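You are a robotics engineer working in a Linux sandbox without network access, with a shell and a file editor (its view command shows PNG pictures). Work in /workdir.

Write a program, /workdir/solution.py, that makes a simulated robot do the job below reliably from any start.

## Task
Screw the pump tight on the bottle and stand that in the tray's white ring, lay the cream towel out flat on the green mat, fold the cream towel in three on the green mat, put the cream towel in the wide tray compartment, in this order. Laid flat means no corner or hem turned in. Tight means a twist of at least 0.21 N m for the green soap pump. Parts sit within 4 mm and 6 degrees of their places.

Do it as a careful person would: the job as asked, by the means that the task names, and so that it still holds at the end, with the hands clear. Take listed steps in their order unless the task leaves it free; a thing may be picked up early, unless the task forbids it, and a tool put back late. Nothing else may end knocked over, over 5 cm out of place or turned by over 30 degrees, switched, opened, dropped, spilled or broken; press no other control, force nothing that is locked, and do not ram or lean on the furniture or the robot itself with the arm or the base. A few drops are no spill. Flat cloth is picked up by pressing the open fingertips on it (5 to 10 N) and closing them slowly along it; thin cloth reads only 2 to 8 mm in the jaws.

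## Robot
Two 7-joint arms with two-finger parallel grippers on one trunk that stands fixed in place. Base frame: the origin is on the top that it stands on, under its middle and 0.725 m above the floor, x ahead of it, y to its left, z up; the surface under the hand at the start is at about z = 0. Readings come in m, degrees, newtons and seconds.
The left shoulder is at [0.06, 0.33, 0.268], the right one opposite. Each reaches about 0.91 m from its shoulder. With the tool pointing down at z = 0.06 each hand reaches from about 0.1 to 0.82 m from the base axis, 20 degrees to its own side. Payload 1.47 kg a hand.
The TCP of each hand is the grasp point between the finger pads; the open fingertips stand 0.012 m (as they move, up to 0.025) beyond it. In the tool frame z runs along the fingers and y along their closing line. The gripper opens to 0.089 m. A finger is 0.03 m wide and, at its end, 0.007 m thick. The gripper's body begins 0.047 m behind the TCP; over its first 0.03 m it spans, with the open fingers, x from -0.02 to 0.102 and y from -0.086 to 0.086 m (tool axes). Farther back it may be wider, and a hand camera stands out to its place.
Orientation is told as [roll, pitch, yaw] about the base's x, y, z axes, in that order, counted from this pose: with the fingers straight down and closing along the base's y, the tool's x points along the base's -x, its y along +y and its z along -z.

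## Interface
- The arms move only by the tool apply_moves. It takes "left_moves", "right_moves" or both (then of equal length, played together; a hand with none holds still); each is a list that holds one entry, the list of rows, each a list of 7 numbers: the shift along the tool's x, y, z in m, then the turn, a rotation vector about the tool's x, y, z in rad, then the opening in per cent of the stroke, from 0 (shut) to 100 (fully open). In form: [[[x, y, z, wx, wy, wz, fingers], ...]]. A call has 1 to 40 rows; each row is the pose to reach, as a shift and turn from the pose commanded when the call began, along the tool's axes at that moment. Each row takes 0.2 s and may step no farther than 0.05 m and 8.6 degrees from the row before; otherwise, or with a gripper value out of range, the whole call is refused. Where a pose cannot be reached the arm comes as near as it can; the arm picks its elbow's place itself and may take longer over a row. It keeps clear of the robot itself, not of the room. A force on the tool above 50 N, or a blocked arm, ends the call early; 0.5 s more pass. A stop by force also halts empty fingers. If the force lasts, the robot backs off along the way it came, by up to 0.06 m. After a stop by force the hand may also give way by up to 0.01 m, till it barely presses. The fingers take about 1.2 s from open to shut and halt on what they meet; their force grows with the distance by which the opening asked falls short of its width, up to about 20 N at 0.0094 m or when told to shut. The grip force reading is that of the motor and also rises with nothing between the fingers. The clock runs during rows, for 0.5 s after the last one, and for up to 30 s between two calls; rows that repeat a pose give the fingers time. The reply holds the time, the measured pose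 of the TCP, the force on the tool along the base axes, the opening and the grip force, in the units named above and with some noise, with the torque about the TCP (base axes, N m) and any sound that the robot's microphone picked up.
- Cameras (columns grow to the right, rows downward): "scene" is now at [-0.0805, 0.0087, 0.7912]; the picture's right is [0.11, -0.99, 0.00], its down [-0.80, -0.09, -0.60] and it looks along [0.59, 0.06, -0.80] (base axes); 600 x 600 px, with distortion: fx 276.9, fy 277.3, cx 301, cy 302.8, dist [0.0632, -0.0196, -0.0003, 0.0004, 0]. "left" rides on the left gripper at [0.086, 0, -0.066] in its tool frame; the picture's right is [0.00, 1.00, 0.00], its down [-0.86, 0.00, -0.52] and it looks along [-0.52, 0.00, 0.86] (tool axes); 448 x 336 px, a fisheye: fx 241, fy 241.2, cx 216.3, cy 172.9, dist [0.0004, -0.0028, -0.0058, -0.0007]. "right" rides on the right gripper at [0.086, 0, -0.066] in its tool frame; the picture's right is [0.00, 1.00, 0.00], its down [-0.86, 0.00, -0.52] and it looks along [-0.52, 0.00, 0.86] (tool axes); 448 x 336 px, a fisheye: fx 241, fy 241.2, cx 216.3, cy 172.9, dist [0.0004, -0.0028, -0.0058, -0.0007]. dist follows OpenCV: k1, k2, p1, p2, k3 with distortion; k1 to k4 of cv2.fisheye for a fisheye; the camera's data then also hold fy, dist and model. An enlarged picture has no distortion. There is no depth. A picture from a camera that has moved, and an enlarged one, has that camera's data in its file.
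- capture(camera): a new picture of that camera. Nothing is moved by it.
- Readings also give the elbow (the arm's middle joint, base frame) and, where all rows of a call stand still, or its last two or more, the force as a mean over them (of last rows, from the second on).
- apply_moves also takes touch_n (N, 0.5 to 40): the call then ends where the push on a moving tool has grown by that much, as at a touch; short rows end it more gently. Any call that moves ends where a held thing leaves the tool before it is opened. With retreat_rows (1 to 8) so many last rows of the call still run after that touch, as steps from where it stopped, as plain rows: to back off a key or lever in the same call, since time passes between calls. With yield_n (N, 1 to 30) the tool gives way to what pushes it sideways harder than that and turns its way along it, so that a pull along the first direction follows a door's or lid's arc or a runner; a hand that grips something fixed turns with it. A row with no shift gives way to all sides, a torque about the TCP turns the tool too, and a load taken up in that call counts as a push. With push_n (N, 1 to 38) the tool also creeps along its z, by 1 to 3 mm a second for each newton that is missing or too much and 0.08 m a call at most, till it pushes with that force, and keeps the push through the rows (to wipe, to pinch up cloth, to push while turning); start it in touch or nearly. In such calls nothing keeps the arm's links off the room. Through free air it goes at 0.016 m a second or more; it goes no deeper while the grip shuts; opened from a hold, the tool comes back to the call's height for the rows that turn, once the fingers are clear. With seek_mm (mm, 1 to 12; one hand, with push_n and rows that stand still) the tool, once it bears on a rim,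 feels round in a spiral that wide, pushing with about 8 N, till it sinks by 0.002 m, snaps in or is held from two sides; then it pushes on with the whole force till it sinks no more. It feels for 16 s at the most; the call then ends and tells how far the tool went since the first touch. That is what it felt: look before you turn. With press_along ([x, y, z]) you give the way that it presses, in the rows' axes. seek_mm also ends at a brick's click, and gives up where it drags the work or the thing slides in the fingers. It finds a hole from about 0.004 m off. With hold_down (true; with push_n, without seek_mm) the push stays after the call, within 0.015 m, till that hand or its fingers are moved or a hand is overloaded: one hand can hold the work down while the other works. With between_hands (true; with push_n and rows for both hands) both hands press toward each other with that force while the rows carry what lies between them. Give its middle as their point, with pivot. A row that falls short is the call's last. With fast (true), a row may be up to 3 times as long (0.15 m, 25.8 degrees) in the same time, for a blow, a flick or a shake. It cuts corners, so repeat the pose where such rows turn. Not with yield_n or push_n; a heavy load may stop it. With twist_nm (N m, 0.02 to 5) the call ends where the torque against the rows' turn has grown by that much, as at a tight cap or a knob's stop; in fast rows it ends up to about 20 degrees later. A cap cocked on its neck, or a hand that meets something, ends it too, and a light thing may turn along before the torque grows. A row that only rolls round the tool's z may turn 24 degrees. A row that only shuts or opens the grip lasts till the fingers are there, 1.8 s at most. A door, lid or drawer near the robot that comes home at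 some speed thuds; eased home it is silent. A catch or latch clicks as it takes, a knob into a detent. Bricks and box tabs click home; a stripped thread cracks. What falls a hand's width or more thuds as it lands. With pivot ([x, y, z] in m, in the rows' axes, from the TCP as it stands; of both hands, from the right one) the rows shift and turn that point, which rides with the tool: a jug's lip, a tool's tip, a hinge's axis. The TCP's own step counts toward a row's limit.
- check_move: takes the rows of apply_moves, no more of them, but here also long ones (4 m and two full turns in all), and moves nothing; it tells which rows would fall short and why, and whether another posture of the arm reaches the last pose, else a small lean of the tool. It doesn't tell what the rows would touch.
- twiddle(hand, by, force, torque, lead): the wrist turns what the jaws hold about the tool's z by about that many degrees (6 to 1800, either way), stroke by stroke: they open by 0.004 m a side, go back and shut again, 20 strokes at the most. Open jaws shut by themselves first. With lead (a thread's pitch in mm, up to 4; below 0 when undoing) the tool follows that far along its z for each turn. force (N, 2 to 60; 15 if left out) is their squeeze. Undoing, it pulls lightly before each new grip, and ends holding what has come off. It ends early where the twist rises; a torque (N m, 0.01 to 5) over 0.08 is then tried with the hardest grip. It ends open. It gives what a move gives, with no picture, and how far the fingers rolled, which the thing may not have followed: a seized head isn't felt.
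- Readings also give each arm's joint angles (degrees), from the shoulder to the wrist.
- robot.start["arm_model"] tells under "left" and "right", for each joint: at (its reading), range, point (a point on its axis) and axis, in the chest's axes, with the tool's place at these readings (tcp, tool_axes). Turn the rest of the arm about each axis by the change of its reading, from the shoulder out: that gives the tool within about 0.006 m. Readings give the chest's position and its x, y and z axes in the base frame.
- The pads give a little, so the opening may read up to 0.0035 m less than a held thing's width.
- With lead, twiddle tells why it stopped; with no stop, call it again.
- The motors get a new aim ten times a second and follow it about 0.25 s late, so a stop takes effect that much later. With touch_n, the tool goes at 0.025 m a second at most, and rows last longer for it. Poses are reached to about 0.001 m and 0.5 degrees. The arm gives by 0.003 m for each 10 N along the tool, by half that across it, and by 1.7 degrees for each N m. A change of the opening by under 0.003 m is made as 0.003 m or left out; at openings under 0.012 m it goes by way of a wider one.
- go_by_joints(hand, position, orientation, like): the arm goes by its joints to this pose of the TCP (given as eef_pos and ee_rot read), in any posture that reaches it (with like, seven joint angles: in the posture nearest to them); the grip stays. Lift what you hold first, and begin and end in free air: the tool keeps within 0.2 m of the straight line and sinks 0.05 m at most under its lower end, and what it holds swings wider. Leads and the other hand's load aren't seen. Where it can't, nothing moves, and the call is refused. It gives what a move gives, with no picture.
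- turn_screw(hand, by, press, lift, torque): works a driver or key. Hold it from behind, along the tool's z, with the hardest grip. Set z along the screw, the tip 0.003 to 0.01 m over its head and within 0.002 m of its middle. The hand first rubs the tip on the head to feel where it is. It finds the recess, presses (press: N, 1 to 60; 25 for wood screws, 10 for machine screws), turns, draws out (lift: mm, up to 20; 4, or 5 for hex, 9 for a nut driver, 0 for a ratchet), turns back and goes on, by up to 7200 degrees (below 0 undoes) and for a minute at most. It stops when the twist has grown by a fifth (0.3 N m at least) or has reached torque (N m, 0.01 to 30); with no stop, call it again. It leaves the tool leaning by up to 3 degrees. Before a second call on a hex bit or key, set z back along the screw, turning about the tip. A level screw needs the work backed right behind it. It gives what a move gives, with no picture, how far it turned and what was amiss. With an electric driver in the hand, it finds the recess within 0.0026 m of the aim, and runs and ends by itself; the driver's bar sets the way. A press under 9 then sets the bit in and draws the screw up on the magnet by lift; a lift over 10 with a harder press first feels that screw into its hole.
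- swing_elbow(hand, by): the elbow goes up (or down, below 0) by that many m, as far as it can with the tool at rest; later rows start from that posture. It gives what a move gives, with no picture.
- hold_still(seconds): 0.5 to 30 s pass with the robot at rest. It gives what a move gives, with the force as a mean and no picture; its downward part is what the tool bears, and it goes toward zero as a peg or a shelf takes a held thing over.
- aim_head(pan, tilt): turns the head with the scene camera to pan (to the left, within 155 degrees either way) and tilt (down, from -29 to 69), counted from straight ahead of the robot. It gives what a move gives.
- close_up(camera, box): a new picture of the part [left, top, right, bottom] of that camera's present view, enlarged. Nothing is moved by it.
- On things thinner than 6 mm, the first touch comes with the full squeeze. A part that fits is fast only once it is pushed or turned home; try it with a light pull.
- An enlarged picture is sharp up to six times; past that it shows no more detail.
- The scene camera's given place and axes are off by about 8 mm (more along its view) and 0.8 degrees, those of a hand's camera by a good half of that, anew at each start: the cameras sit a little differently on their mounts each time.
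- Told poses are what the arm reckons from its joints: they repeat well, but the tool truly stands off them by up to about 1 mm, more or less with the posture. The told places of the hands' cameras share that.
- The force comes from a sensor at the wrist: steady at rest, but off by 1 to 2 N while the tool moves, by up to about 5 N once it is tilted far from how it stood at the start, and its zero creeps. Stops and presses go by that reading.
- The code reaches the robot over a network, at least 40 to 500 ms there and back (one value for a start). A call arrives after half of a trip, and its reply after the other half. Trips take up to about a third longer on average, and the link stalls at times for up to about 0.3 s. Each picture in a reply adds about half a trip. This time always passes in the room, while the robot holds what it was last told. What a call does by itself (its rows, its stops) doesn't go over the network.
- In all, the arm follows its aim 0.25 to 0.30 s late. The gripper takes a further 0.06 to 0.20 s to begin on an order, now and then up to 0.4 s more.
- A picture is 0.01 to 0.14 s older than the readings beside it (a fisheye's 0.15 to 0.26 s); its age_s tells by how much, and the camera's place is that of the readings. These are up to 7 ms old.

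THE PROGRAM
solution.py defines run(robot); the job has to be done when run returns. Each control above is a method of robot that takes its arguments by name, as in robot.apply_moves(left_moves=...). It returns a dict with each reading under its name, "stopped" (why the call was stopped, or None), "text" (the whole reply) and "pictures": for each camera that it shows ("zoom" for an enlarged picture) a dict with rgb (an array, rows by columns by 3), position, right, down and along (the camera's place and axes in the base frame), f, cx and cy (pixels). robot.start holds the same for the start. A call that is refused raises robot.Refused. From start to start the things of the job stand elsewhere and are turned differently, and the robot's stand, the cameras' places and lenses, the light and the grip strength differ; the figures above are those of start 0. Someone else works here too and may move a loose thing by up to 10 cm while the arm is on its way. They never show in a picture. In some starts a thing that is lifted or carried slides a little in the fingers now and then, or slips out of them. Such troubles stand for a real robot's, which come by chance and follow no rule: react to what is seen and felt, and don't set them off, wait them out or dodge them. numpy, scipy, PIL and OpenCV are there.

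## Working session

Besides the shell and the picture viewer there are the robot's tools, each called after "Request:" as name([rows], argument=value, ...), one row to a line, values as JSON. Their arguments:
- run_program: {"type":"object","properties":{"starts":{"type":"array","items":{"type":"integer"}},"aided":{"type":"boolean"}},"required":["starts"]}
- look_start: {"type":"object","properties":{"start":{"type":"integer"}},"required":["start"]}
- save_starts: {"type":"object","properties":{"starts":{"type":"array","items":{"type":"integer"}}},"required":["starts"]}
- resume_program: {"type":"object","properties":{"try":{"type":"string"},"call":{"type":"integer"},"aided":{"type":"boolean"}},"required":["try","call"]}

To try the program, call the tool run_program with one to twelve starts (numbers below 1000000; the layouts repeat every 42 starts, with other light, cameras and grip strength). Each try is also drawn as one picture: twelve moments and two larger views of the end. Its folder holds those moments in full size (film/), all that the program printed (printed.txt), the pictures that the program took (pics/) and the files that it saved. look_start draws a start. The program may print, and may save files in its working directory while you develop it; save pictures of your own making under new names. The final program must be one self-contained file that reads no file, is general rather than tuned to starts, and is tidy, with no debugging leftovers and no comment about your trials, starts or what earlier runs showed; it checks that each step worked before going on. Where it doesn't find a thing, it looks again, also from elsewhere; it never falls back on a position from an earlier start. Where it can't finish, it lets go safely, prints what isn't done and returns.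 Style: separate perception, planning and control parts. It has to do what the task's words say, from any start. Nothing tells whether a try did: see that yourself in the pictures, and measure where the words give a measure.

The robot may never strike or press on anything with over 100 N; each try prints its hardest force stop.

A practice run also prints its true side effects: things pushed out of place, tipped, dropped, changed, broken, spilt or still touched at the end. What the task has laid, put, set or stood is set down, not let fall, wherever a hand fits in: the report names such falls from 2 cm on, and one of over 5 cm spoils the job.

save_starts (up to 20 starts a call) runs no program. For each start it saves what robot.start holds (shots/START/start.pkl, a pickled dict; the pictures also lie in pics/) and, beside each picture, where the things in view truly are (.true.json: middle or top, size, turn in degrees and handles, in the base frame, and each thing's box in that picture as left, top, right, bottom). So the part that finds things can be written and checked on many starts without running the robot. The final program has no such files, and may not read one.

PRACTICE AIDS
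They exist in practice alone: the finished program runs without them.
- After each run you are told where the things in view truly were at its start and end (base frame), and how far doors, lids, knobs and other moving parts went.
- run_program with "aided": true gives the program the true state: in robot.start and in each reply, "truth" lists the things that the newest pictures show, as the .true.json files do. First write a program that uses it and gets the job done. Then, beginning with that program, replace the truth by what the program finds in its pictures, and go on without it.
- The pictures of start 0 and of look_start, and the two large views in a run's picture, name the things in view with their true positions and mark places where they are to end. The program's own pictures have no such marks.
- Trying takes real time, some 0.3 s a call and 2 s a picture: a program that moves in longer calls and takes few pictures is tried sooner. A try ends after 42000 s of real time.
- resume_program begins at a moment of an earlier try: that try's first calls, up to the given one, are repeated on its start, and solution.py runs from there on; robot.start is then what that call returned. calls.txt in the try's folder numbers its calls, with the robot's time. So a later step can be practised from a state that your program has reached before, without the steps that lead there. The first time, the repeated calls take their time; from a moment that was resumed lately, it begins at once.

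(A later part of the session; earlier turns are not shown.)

```bash
cd /workdir; wc -l src/*.py dev/*.py; cat src/00_head.py src/10_geom.py src/20_pic.py
```

```text
    31 src/00_head.py
   103 src/10_geom.py
   107 src/20_pic.py
   109 src/21_scene.py
   147 src/22_pump_see.py
   192 src/24_towel_see.py
   121 src/30_arm.py
   172 src/35_plan.py
   147 src/36_pump_plan.py
   337 src/37_cloth_plan.py
   182 src/40_rig.py
   175 src/45_eyes.py
   376 src/50_pump.py
   171 src/60_towel.py
    92 src/62_laundry.py
    23 dev/e1.py
    13 dev/e10.py
     6 dev/e11.py
    35 dev/e12.py
     7 dev/e13.py
    24 dev/e14.py
    23 dev/e2.py
    17 dev/e3.py
    26 dev/e4.py
    80 dev/e5.py
    82 dev/e6.py
    24 dev/e7.py
    60 dev/e8.py
    15 dev/e9.py
     9 dev/fmt.py
    43 dev/full.py
    48 dev/hooks.py
     1 dev/ids.py
    15 dev/kin0.py
    96 dev/lib0.py
    30 dev/looks.py
    42 dev/mock.py
    58 dev/off.py
    18 dev/ov.py
    57 dev/pmock.py
    10 dev/quick.py
    19 dev/sites.py
     4 dev/sub.py
    47 dev/tmock.py
    22 dev/tp.py
    22 dev/track_test.py
    16 dev/tv.py
    15 dev/undef.py
    46 dev/wrap.py
  3515 total
"""Screws the pump on the bottle, stands it in the ring, then flattens, folds and stows the towel.

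Parts, in this order: geometry, perception, planning, control, and the job itself.
Lengths are in metres; angles are in degrees, except for joint vectors (radians).
"""
import itertools

import cv2
import numpy as np
from scipy import ndimage, optimize
from scipy.spatial.transform import Rotation

HANDS = ("left", "right")
OTHER = {"left": "right", "right": "left"}
SIDE = {"left": 1.0, "right": -1.0}
UP = np.array([0.0, 0.0, 1.0])
TOOL_DOWN = np.diag([-1.0, 1.0, -1.0])
STROKE = 0.089
TOWEL_SIZE = np.array([0.418, 0.257])
CAMERA_IN_TOOL = np.array([0.086, 0.0, -0.066])
SIGHT_PITCH = 17.0          # from the tool's z to the middle of the view that the fingers leave free


class Failure(Exception):
    """A step could not be done."""


class Mishap(Failure):
    """An attempt went wrong in a way that a fresh look and another attempt may mend."""


# ---------------------------------------------------------------- geometry

def unit(v):
    v = np.asarray(v, float)
    return v / np.linalg.norm(v, axis=-1, keepdims=True)


def at_height(point, z):
    return np.array([point[0], point[1], z], float)


def heading(yaw):
    return np.array([np.cos(np.radians(yaw)), np.sin(np.radians(yaw)), 0.0])


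def bearing(v):
    return float(np.degrees(np.arctan2(v[1], v[0])))


def wrap(angle, period=360.0):
    return (angle + period / 2) % period - period / 2


def turn(axis, angle):
    return Rotation.from_rotvec(unit(axis) * angle, degrees=True).as_matrix()


def tool(yaw, lean=0.0, towards=None):
    """Tool axes with the fingers down and the camera facing `yaw`; `lean` tips the fingers that way, or `towards`."""
    return turn(heading((yaw if towards is None else towards) + 90), -lean) @ turn(UP, yaw) @ TOOL_DOWN


def axes_from_reading(angles):
    return Rotation.from_euler("xyz", angles, degrees=True).as_matrix() @ TOOL_DOWN


def reading_from_axes(axes):
    spin = axes @ TOOL_DOWN.T
    yaw = bearing(spin[:, 0])
    rest = turn(UP, -yaw) @ spin
    return np.array([bearing([rest[1, 1], -rest[1, 2]]), bearing([rest[0, 0], -rest[2, 0]]), yaw])


def viewpoint(target, yaw, distance, depression=90.0):
    """Tool pose from which the hand's camera looks at a target."""
    axes = tool(yaw, 90.0 - depression - SIGHT_PITCH)
    sight = tool(yaw, 90.0 - depression)[:, 2]
    return np.asarray(target) - sight * distance - axes @ CAMERA_IN_TOOL, axes


class Box:
    """A level rectangle; its first side runs along `yaw`."""

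    def __init__(self, centre, yaw, size):
        self.centre, self.yaw, self.size = at_height(centre, 0.0), float(yaw), np.asarray(size, float)
        self.along, self.across = heading(yaw), heading(yaw + 90)

    def local(self, points):
        offset = np.asarray(points)[..., :2] - self.centre[:2]
        return np.stack([offset @ self.along[:2], offset @ self.across[:2]], -1)

    def world(self, u, v, z=0.0):
        u, v = np.asarray(u, float)[..., None], np.asarray(v, float)[..., None]
        return self.centre + u * self.along + v * self.across + z * UP

    def corners(self, z=0.0):
        return self.world(np.array([1, -1, -1, 1]) * self.size[0] / 2, np.array([1, 1, -1, -1]) * self.size[1] / 2, z)

    def grid(self, *counts):
        """Points that are spread evenly over the rectangle, its outline included."""
        u, v = np.meshgrid(*(np.linspace(-0.5, 0.5, count) * size for count, size in zip(counts, self.size)))
        return self.world(u.ravel(), v.ravel())

    def facing(self, yaw):
        """The same rectangle with its first side as near to a bearing as may be."""
        quarters = int(round((yaw - self.yaw) / 90))
        return Box(self.centre, self.yaw + 90 * quarters, self.size[::-1] if quarters % 2 else self.size)

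    def distance(self, points):
        """Level distance to the outline, negative inside."""
        excess = np.abs(self.local(points)) - self.size / 2
        return np.linalg.norm(np.maximum(excess, 0), axis=-1) + np.minimum(excess.max(-1), 0)


def steps_between(a, b, step, step_angle):
    angle = np.degrees(Rotation.from_matrix(a[1].T @ b[1]).magnitude())
    return max(1, int(np.ceil(max(np.linalg.norm(b[0] - a[0]) / step, angle / step_angle) - 1e-6)))


def interpolate(a, b, count):
    """`count` poses from just after pose a up to pose b."""
    spin = Rotation.from_matrix(a[1].T @ b[1]).as_rotvec()
    return [(a[0] + (b[0] - a[0]) * t, a[1] @ Rotation.from_rotvec(spin * t).as_matrix())
            for t in np.arange(1, count + 1) / count]


def smoothed(start, track, width=5):
    """The running mean of a track of poses: it sets off and stops gently, so that what hangs from the hand hardly swings."""
    poses = [start] * (width - 1) + track + track[-1:] * (width - 1)
    positions, spins = np.array([pose[0] for pose in poses]), Rotation.from_matrix([pose[1] for pose in poses])
    return [(positions[i:i + width].mean(0), spins[i:i + width].mean().as_matrix()) for i in range(len(poses) - width + 1)]


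# ---------------------------------------------------------------- perception: pictures

# Hues of the surfaces under neutral light, as log(red / green) and log(blue / green).
MAT, TABLE, TRAY, TOWEL, WHITE, PUMP, OTHER_HUE = range(7)
HUES = np.array([(-0.42, -0.22), (-0.20, 0.16), (0.155, -0.345), (0.03, -0.125), (0.0, 0.01), (-1.0, -0.9)])


def hue_of(rgb):
    level = np.log(np.asarray(rgb, np.float32) + 3.0)
    return np.stack([level[..., 0] - level[..., 1], level[..., 2] - level[..., 1]], -1)


def colour_cast(pictures):
    """The shift of hue that the light and a camera add, judged from the mat, the table and the tray."""
    pixels = np.concatenate([cv2.blur(p.rgb, (5, 5))[::3, ::3].reshape(-1, 3) for p in pictures])
    hues = hue_of(pixels[pixels.max(-1) > 35])
    counts = np.histogram2d(*hues.T, bins=200, range=[[-1.005, 0.995]] * 2)[0]
    density = np.sqrt(ndimage.gaussian_filter(counts, 2.5))
    shifts = np.stack(np.indices((57, 57)), -1).reshape(-1, 2) * 0.01 - 0.28
    mat, table, tray = (ndimage.map_coordinates(density, ((shifts + HUES[k] + 1) * 100).T, order=1) for k in (MAT, TABLE, TRAY))
    return shifts[np.argmax(np.sqrt(mat * table) + 0.3 * tray)]


class Picture:
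    """A picture with its camera."""

    def __init__(self, data, cast=(0.0, 0.0)):
        self.data, self.cast = data, np.asarray(cast, np.float32)
        self.rgb, self.f = data["rgb"], data["f"]
        self.position = np.asarray(data["position"], float)
        self.axes = np.array([data["right"], data["down"], data["along"]], float).T
        self.focal = np.array([data["f"], data.get("fy", data["f"])])
        self.middle = np.array([data["cx"], data["cy"]])
        self.dist, self.fisheye = data.get("dist"), data.get("model") == "fisheye"

    def placed(self, position, axes):
        place = {"position": position, "right": axes[:, 0], "down": axes[:, 1], "along": axes[:, 2]}
        return Picture({**self.data, **place}, self.cast)

    def carried(self, change, shift):
        """The same camera after a rigid motion."""
        return self.placed(change @ self.position + shift, change @ self.axes)

    def project(self, points):
        x, y, z = np.moveaxis((np.asarray(points, float) - self.position) @ self.axes, -1, 0)
        k = self.dist
        if self.fisheye:
            radius = np.hypot(x, y) + 1e-12
            angle = np.arctan2(radius, z)
            square = np.minimum(angle, 1.3) ** 2
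            scale = angle * (1 + square * (k[0] + square * (k[1] + square * (k[2] + square * k[3])))) / radius
            u, v = x * scale, y * scale
        else:
            u, v = x / np.maximum(z, 1e-3), y / np.maximum(z, 1e-3)
            if k is not None:
                square = np.minimum(u * u + v * v, 2.5)
                scale = 1 + square * (k[0] + square * (k[1] + square * k[4]))
                u, v = (u * scale + 2 * k[2] * u * v + k[3] * (square + 2 * u * u),
                        v * scale + 2 * k[3] * u * v + k[2] * (square + 2 * v * v))
        return np.stack([u, v], -1) * self.focal + self.middle

    def sample(self, points, image=None):
        """Values seen at a grid of points; zero where they are out of view."""
        uv = np.clip(self.project(points), -1e4, 1e4).astype(np.float32)
        image = self.rgb.astype(np.float32) if image is None else image
        return cv2.remap(image, uv[..., 0], uv[..., 1], cv2.INTER_LINEAR)

    def hues(self, colours):
        return hue_of(colours) - self.cast

    def surfaces(self, colours):
        """Which surface each colour belongs to."""
        hues = self.hues(colours)
        distance = np.linalg.norm(hues[..., None, :] - HUES, axis=-1)
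        kind = np.where((distance.min(-1) < 0.16) & (colours.max(-1) > 24), distance.argmin(-1), OTHER_HUE)
        return np.where((hues[..., 0] < -0.62) & (hues[..., 1] < -0.55) & (colours[..., 1] > 18), PUMP, kind)


class TopView:
    """A picture laid on a level plane: rows run along x, columns along y."""

    def __init__(self, picture, centre, radius, cell, height=0.0):
        self.picture, self.cell = picture, cell
        ticks = np.arange(-round(radius / cell), round(radius / cell) + 1) * cell
        self.origin = np.array([centre[0] + ticks[0], centre[1] + ticks[0], height])
        self.points = self.place(np.stack(np.indices((len(ticks), len(ticks))), -1))
        self.colours = picture.sample(self.points, cv2.GaussianBlur(picture.rgb.astype(np.float32), (0, 0), 0.8))
        self.kind = picture.surfaces(self.colours)

    def place(self, cells):
        cells = np.asarray(cells, float)
        return self.origin + np.concatenate([cells * self.cell, 0 * cells[..., :1]], -1)

    def at(self, field, points):
        cells = (np.asarray(points)[..., :2] - self.origin[:2]) / self.cell
        return ndimage.map_coordinates(field, np.moveaxis(cells, -1, 0), order=1)


def behind_balls(eye, points, balls):
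    """Which points have one of the balls (x, y, z, radius) between them and the eye."""
    sight, hidden = unit(points - eye).astype(np.float32), np.zeros(points.shape[:-1], bool)
    for ball in balls:
        offset = ball[:3] - eye
        hidden |= sight @ offset.astype(np.float32) > np.sqrt(max(offset @ offset - ball[3] ** 2, 0.0))
    return hidden
```

```bash
cd /workdir; cat src/24_towel_see.py src/62_laundry.py
```

```text
# ---------------------------------------------------------------- perception: the towel

DOUBLED_SHARE = 0.72
TOWEL_VIEW = 0.36


class Corner:
    """A point of the towel's outline; `inward` is the bearing that halves its angle."""

    def __init__(self, point, inward, angle=90.0, fault=0.0, index=0):
        self.point, self.inward, self.angle, self.fault, self.index = at_height(point, 0.0), inward, angle, fault, index


class Hem:
    """A side of the towel between two corners; the cloth lies to the left of the way from the first to the second."""

    def __init__(self, first, second, long):
        self.corners, self.long, self.fault = (first, second), long, 0.0
        self.along = unit(second.point - first.point)
        self.outward = np.cross(self.along, UP)
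        self.length, self.depth = TOWEL_SIZE if long else TOWEL_SIZE[::-1]


def fit_line(points):
    """Middle, direction and roughness of the line through level points."""
    middle = points.mean(0)
    _, spread, axes = np.linalg.svd(points[:, :2] - middle[:2], full_matrices=False)
    direction = at_height(axes[0], 0.0)
    return middle, direction * np.sign(direction @ (points[-1] - points[0])), spread[1] / np.sqrt(len(points))


class Outline:
    """The towel as seen from above: the share of its area that shows, its counter-clockwise outline and the corners on that."""

    STEP = 0.002

    def __init__(self, picture, centre, hidden=None, height=0.004):
        self.view = view = TopView(picture, centre, TOWEL_VIEW, 0.0015, height)
        self.around, self.height = centre, height
        self.share, self.points, self.corners, self.mask = 0.0, np.zeros((0, 3)), [], np.zeros(view.kind.shape, bool)
        hues = picture.hues(cv2.GaussianBlur(view.colours, (0, 0), 1.0)) - HUES[TOWEL]
        bright = view.colours.max(-1) > 24
        cloth = bright & (hues[..., 0] > -0.19) & (hues[..., 0] < 0.12) & (np.abs(hues[..., 1] + 0.015) < 0.095)
        unseen = ~cloth & ~np.isin(view.kind, (MAT, TABLE, TRAY))
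        if hidden is not None:
            unseen |= hidden(view.points)
            cloth &= ~unseen
        self.unseen = ndimage.binary_opening(unseen, iterations=4)
        labels, count = ndimage.label(ndimage.binary_opening(cloth, iterations=2))
        if not count:
            return
        cloth = labels == 1 + np.argmax(np.bincount(labels.ravel())[1:])
        hull = cv2.fillConvexPoly(np.zeros(cloth.shape, np.uint8), cv2.convexHull(np.argwhere(cloth)[:, ::-1].copy()), 1)
        self.mask = ndimage.binary_fill_holes(ndimage.binary_closing(cloth | (hull.astype(bool) & self.unseen), iterations=2))
        border = max(cv2.findContours(self.mask.astype(np.uint8), cv2.RETR_EXTERNAL, cv2.CHAIN_APPROX_NONE)[0], key=len)
        self.share = self.mask.sum() * view.cell ** 2 / TOWEL_SIZE.prod()
        if self.share > 0.01:
            self._trace(view.place(border[:, 0, ::-1]) * [1, 1, 0])
            self._find_corners()

    def _trace(self, points):
        points = ndimage.gaussian_filter1d(points, 1.0, axis=0, mode="wrap")
        if np.cross(points, np.roll(points, -1, 0))[:, 2].sum() < 0:
            points = points[::-1]
        run = np.r_[0, np.cumsum(np.linalg.norm(np.diff(points, axis=0), axis=1))]
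        self.points = np.stack([np.interp(np.arange(0, run[-1], self.STEP), run, p) for p in points.T], 1)

    def section(self, first, last):
        return self.points[np.arange(first, first + (last - first) % len(self.points) + 1) % len(self.points)]

    def _find_corners(self):
        ahead, behind = (np.roll(self.points, -k, 0) - self.points for k in (12, -12))
        angles = np.degrees(np.arctan2(np.cross(ahead, behind)[:, 2], np.sum(ahead * behind, 1))) % 360
        doubtful = ndimage.binary_dilation(self.unseen, iterations=5).astype(np.float32)
        for i in np.flatnonzero((angles == ndimage.minimum_filter1d(angles, 17, mode="wrap")) & (angles < 140)):
            (a, back, rough_a), (b, on, rough_b) = fit_line(self.section(i - 20, i - 3)[::-1]), fit_line(self.section(i + 3, i + 20))
            angle = (bearing(back) - bearing(on)) % 360
            tip = self.points[i]
            meeting = a + back * np.cross(b - a, on)[2] / (np.cross(back, on)[2] + 1e-9)
            blunt = min(np.linalg.norm(meeting - tip), 0.02)
            fault = np.sqrt(((angle - 87) / 24) ** 2 + (rough_a ** 2 + rough_b ** 2) / 0.0016 ** 2 + (blunt / 0.007) ** 2)
            fault += 3 * self.view.at(doubtful, self.section(i - 6, i + 6)).max()
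            point = meeting if blunt < 0.006 else tip
            self.corners.append(Corner(point, bearing(on) + angle / 2, angle, fault, i))

    def best_corners(self):
        """Corners in the order in which they are likely to be the towel's own: clean, and standing out."""
        middle = at_height(self.view.points[self.mask].mean(0), 0.0)
        return sorted(self.corners, key=lambda c: c.fault - 40 * np.linalg.norm(c.point - middle))

    def nearest(self, point, within):
        near = [c for c in self.corners if np.linalg.norm(c.point - at_height(point, 0)) < within]
        return min(near, key=lambda c: np.linalg.norm(c.point - at_height(point, 0)) + 0.004 * c.fault, default=None)

    def hems(self):
        """Whole hems that lie open along the outline, the cleanest first.

        On a towel that lies doubled along its diagonal, only a short hem from a clean corner to one of its ends counts."""
        doubled, hems = self.share < DOUBLED_SHARE, []
        extent = {c: np.linalg.norm(self.points - c.point, axis=1).max() for c in self.corners}
        for a, b in itertools.permutations(self.corners, 2):
            chord, line = b.point - a.point, self.section(a.index, b.index)
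            length, dent = np.linalg.norm(chord), np.cross(unit(chord), line - a.point)[:, 2]
            hem = Hem(a, b, length > TOWEL_SIZE.mean())
            lack, (inner, outer) = hem.length - length, sorted((a, b), key=extent.get)
            if not (-0.015 < lack < 0.07 and np.abs(dent).max() < 0.13 * length and len(line) * self.STEP < 1.15 * length):
                continue
            hem.fault = 80 * dent.max() - 40 * dent.min() + 50 * max(lack - 0.005, 0)
            if doubled and not hem.long and inner.fault < 1.6 and extent[outer] > max(0.4, max(extent.values()) - 0.025):
                hem.fault += 3 * inner.fault
                hems.append(hem)
            elif (hem.long and lack < 0.02 and max(a.fault, b.fault) < 1.6) if doubled else min(a.fault, b.fault) < 1.6:
                hem.fault += min(a.fault, 2.5) + min(b.fault, 2.5)
                hems.append(hem)
        return sorted(hems, key=lambda hem: hem.fault)

    def far_end(self, start, way):
        """The end of the towel that lies farthest from a point, roughly in a given direction."""
        offsets = self.points - start
        index = int(np.argmax(np.linalg.norm(offsets, axis=1) + offsets @ unit(way)))
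        tip = self.points[index]
        body = self.view.points[self.mask] * [1, 1, 0]
        inward = bearing(body[np.linalg.norm(body - tip, axis=1) < 0.06].mean(0) - tip)
        corner = self.nearest(tip, 0.012)
        return corner if corner and corner.fault < 1.6 else Corner(tip, inward, 60.0, 3.0, index)

    def rectangle(self):
        """The rectangle that fits the outline, its length first and pointing to the left."""
        (x, y), size, yaw = cv2.minAreaRect(self.points[:, :2].astype(np.float32) * 1000)
        box = Box([x / 1000, y / 1000], yaw, np.array(size) / 1000)
        for _ in range(3):
            local = box.local(self.points)
            excess = np.abs(local) - box.size / 2
            axis, rows = excess.argmax(1), np.arange(len(local))
            sign = np.sign(local[rows, axis])
            slopes = np.zeros((len(local), 5))
            slopes[rows, axis], slopes[rows, 2 + axis] = sign, 0.5
            slopes[:, 4] = -sign * np.where(axis == 0, local[:, 1], -local[:, 0])
            step = optimize.least_squares(lambda s: slopes @ s - excess.max(1), np.zeros(5), loss="soft_l1", f_scale=0.003).x
            box = Box(box.world(*step[:2]), box.yaw + np.degrees(step[4]), box.size + step[2:4])
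        yaw = box.yaw + (90 if box.size[1] > box.size[0] else 0)
        return Box(box.centre, 90 + wrap(yaw - 90, 180), np.sort(box.size)[::-1])

    def tips(self, box):
        """The points of the outline that stand out farthest towards a box's corners, in the order of these."""
        tips = []
        for corner in box.corners():
            way = unit(np.sign(box.local(corner)) @ [box.along, box.across])
            index = int(np.argmax(self.points @ way))
            found = self.nearest(self.points[index], 0.008)
            tips.append(Corner(found.point if found else self.points[index], bearing(-way), index=index))
        return tips

    def shortfall(self, box):
        """How far the worst place of a box's outline is from the towel's."""
        rim = np.linspace(box.corners(), np.roll(box.corners(), 1, 0), 12).reshape(-1, 1, 3)
        return np.linalg.norm(rim - self.points, axis=-1).min(1).max()

    def has_moved(self, later):
        """Whether a later view from the same camera shows bare mat where the towel lay."""
        bared = self.mask & ~self.unseen & (later.view.kind == MAT) & ~later.unseen
        return ndimage.binary_erosion(bared, iterations=3).sum() * self.view.cell ** 2 > 3e-4


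class Clutter:
    """How far each place on the table is from the things that stand around the mat."""

    def __init__(self, mat, tray, pictures):
        self.centre, self.free = mat.centre, False
        for picture in pictures:
            self.add(picture)
        self.free |= (mat.distance(self.view.points) < 0.003) | (tray.distance(self.view.points) < 0.03)
        self._measure()

    def add(self, picture):
        self.view = TopView(picture, self.centre, 0.6, 0.005)
        self.free = self.free | ndimage.binary_opening(np.isin(self.view.kind, (MAT, TABLE)), iterations=2)

    def update(self, outline):
        """Takes in a new picture; where the towel lies there is no clutter."""
        self.add(outline.view.picture)
        self.free |= outline.view.at(ndimage.binary_dilation(outline.mask, iterations=5).astype(np.float32), self.view.points) > 0.5
        self._measure()

    def _measure(self):
        free = ndimage.binary_closing(self.free, iterations=2)
        self.field = (ndimage.distance_transform_edt(free) - ndimage.distance_transform_edt(~free)) * self.view.cell

    def distance(self, points):
        return self.view.at(self.field, points)


VAR = {"fold": (0.014, 0.02, 90, 0.036), "tip": (45, 0), "sweep": False, "open": 25, "stow": (0.012, 90, 0.07, 8),
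       "short": lambda pinch: 0.012 + (pinch.opening / 2 if pinch.twist % 180 else 0.015),
       "lay": (0.014, 0.02, 90, 0.036), "faces": (1, -1), "other face": 1.0, "drop": (0.004, 0.035), "tilt": 0}


class Laundry:
    """Lays the towel out, folds it in three and stows it; each step begins with a look at what the last one left."""

    def __init__(self, cloth):
        self.cloth, self.room = cloth, cloth.room
        self.folds, self.lays, self.stalls, self.best_share = 0, 0, 0, 0.0
        self.open_end = self.last_lay = self.tail = None
        self.carried, self.homes = False, cloth.homes()

    def run(self):
        for _ in range(24):
            try:
                if self.step():
                    return
            except Mishap as mishap:
                print("trying the towel again:", mishap)
                self.cloth.free_hands()
        raise Failure("the towel could not be laid flat, folded and stowed")

    def step(self):
        """Does what is next; True once the folded towel is seen to lie in the compartment."""
        room = self.room
        seen = self.cloth.look((compartment(room.tray) if self.carried else room.mat).centre,
                               LAYER * (0.7 + 0.6 * self.folds) + TRAY_FLOOR * self.carried)
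        box = self.folded_box(seen)
        if self.folds == 2:
            if self.carried and compartment(room.tray).distance(seen.points).max() < 0.012:
                return True
            self.cloth.eyes.follow_tray()
            self.carried = True
            if not self.cloth.stow(box):
                raise Failure("the folded towel can't be carried to the tray")
            return False
        self.carried = False
        if self.folds == 1:
            folded = self.cloth.fold([box], box.size[0] - THIRD, 2 * LAYER)
        else:
            folded = self.lies_flat(seen) and self.cloth.fold([box, box.facing(box.yaw + 180)], THIRD, LAYER)
        if folded:
            self.folds, self.open_end = self.folds + 1, folded.yaw + 180
        else:
            self.folds = 0
            self.spread(seen)
        return False

    def folded_box(self, seen):
        """The rectangle that the towel fills; folds that don't show as they should no longer count."""
        box = seen.rectangle()
        filled = seen.share * TOWEL_SIZE.prod() / box.size.prod() > 0.88
        if self.folds == 2 and not (filled and np.all(np.abs(box.size - [0.265, 0.143]) < [0.025, 0.025])):
            self.folds, self.open_end = 1, self.open_end + 180
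        if self.folds == 1:
            facing = box.facing(self.open_end)
            if filled and np.all(np.abs(facing.size - [0.283, 0.262]) < [0.028, 0.025]):
                return facing
            self.folds = 0
        return box

    def lies_flat(self, seen):
        box, sites = seen.rectangle(), Sites(self.room, 0.025)
        full = Box(box.centre, box.yaw, TOWEL_SIZE)
        return (seen.share > 0.95 and seen.shortfall(full) < min(0.012 + 0.001 * self.lays, 0.018)
                and sites.cost(full) < min(sites.cost(home) for _, home in self.homes) + 8 + 2 * self.lays)

    def spread(self, seen):
        """Does the one thing that is likeliest to bring the towel nearer to lying flat."""
        cloth, loose = self.cloth, Sites(self.room, 0.05)
        self.stalls = 0 if seen.share > min(self.best_share + 0.03, 0.93) else self.stalls + 1
        self.best_share = max(self.best_share, seen.share)
        hems = seen.hems() if self.stalls < (2 if seen.share < 0.8 else 4) and seen.share > 0.4 else []
        for hem in hems:
            hem.fault += 4 * (self.last_lay is not None and hem.outward @ self.last_lay.onward > 0.8)
        elsewhere = [(cost + (5 if seen.share > DOUBLED_SHARE else 1), site) for cost, site in loose.best(TOWEL_SIZE)
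                     if all(abs(wrap(site.yaw - home.yaw, 180)) > 10 for _, home in self.homes)]
        self.last_lay = cloth.lay_by_hem(loose, self.homes + elsewhere, hems[:3])
        if self.last_lay:
            self.lays += seen.share > 0.9
            return
        self.stalls, self.best_share = 0, 0.0
        tail = self.tail and seen.share < 0.5 and seen.nearest(self.tail.point, 0.02)
        for corner in ([tail] if tail else []) + seen.best_corners()[:4]:
            self.tail = cloth.lay_by_diagonal(loose, corner)
            if self.tail:
                return
        raise Failure("the towel is out of reach")
```

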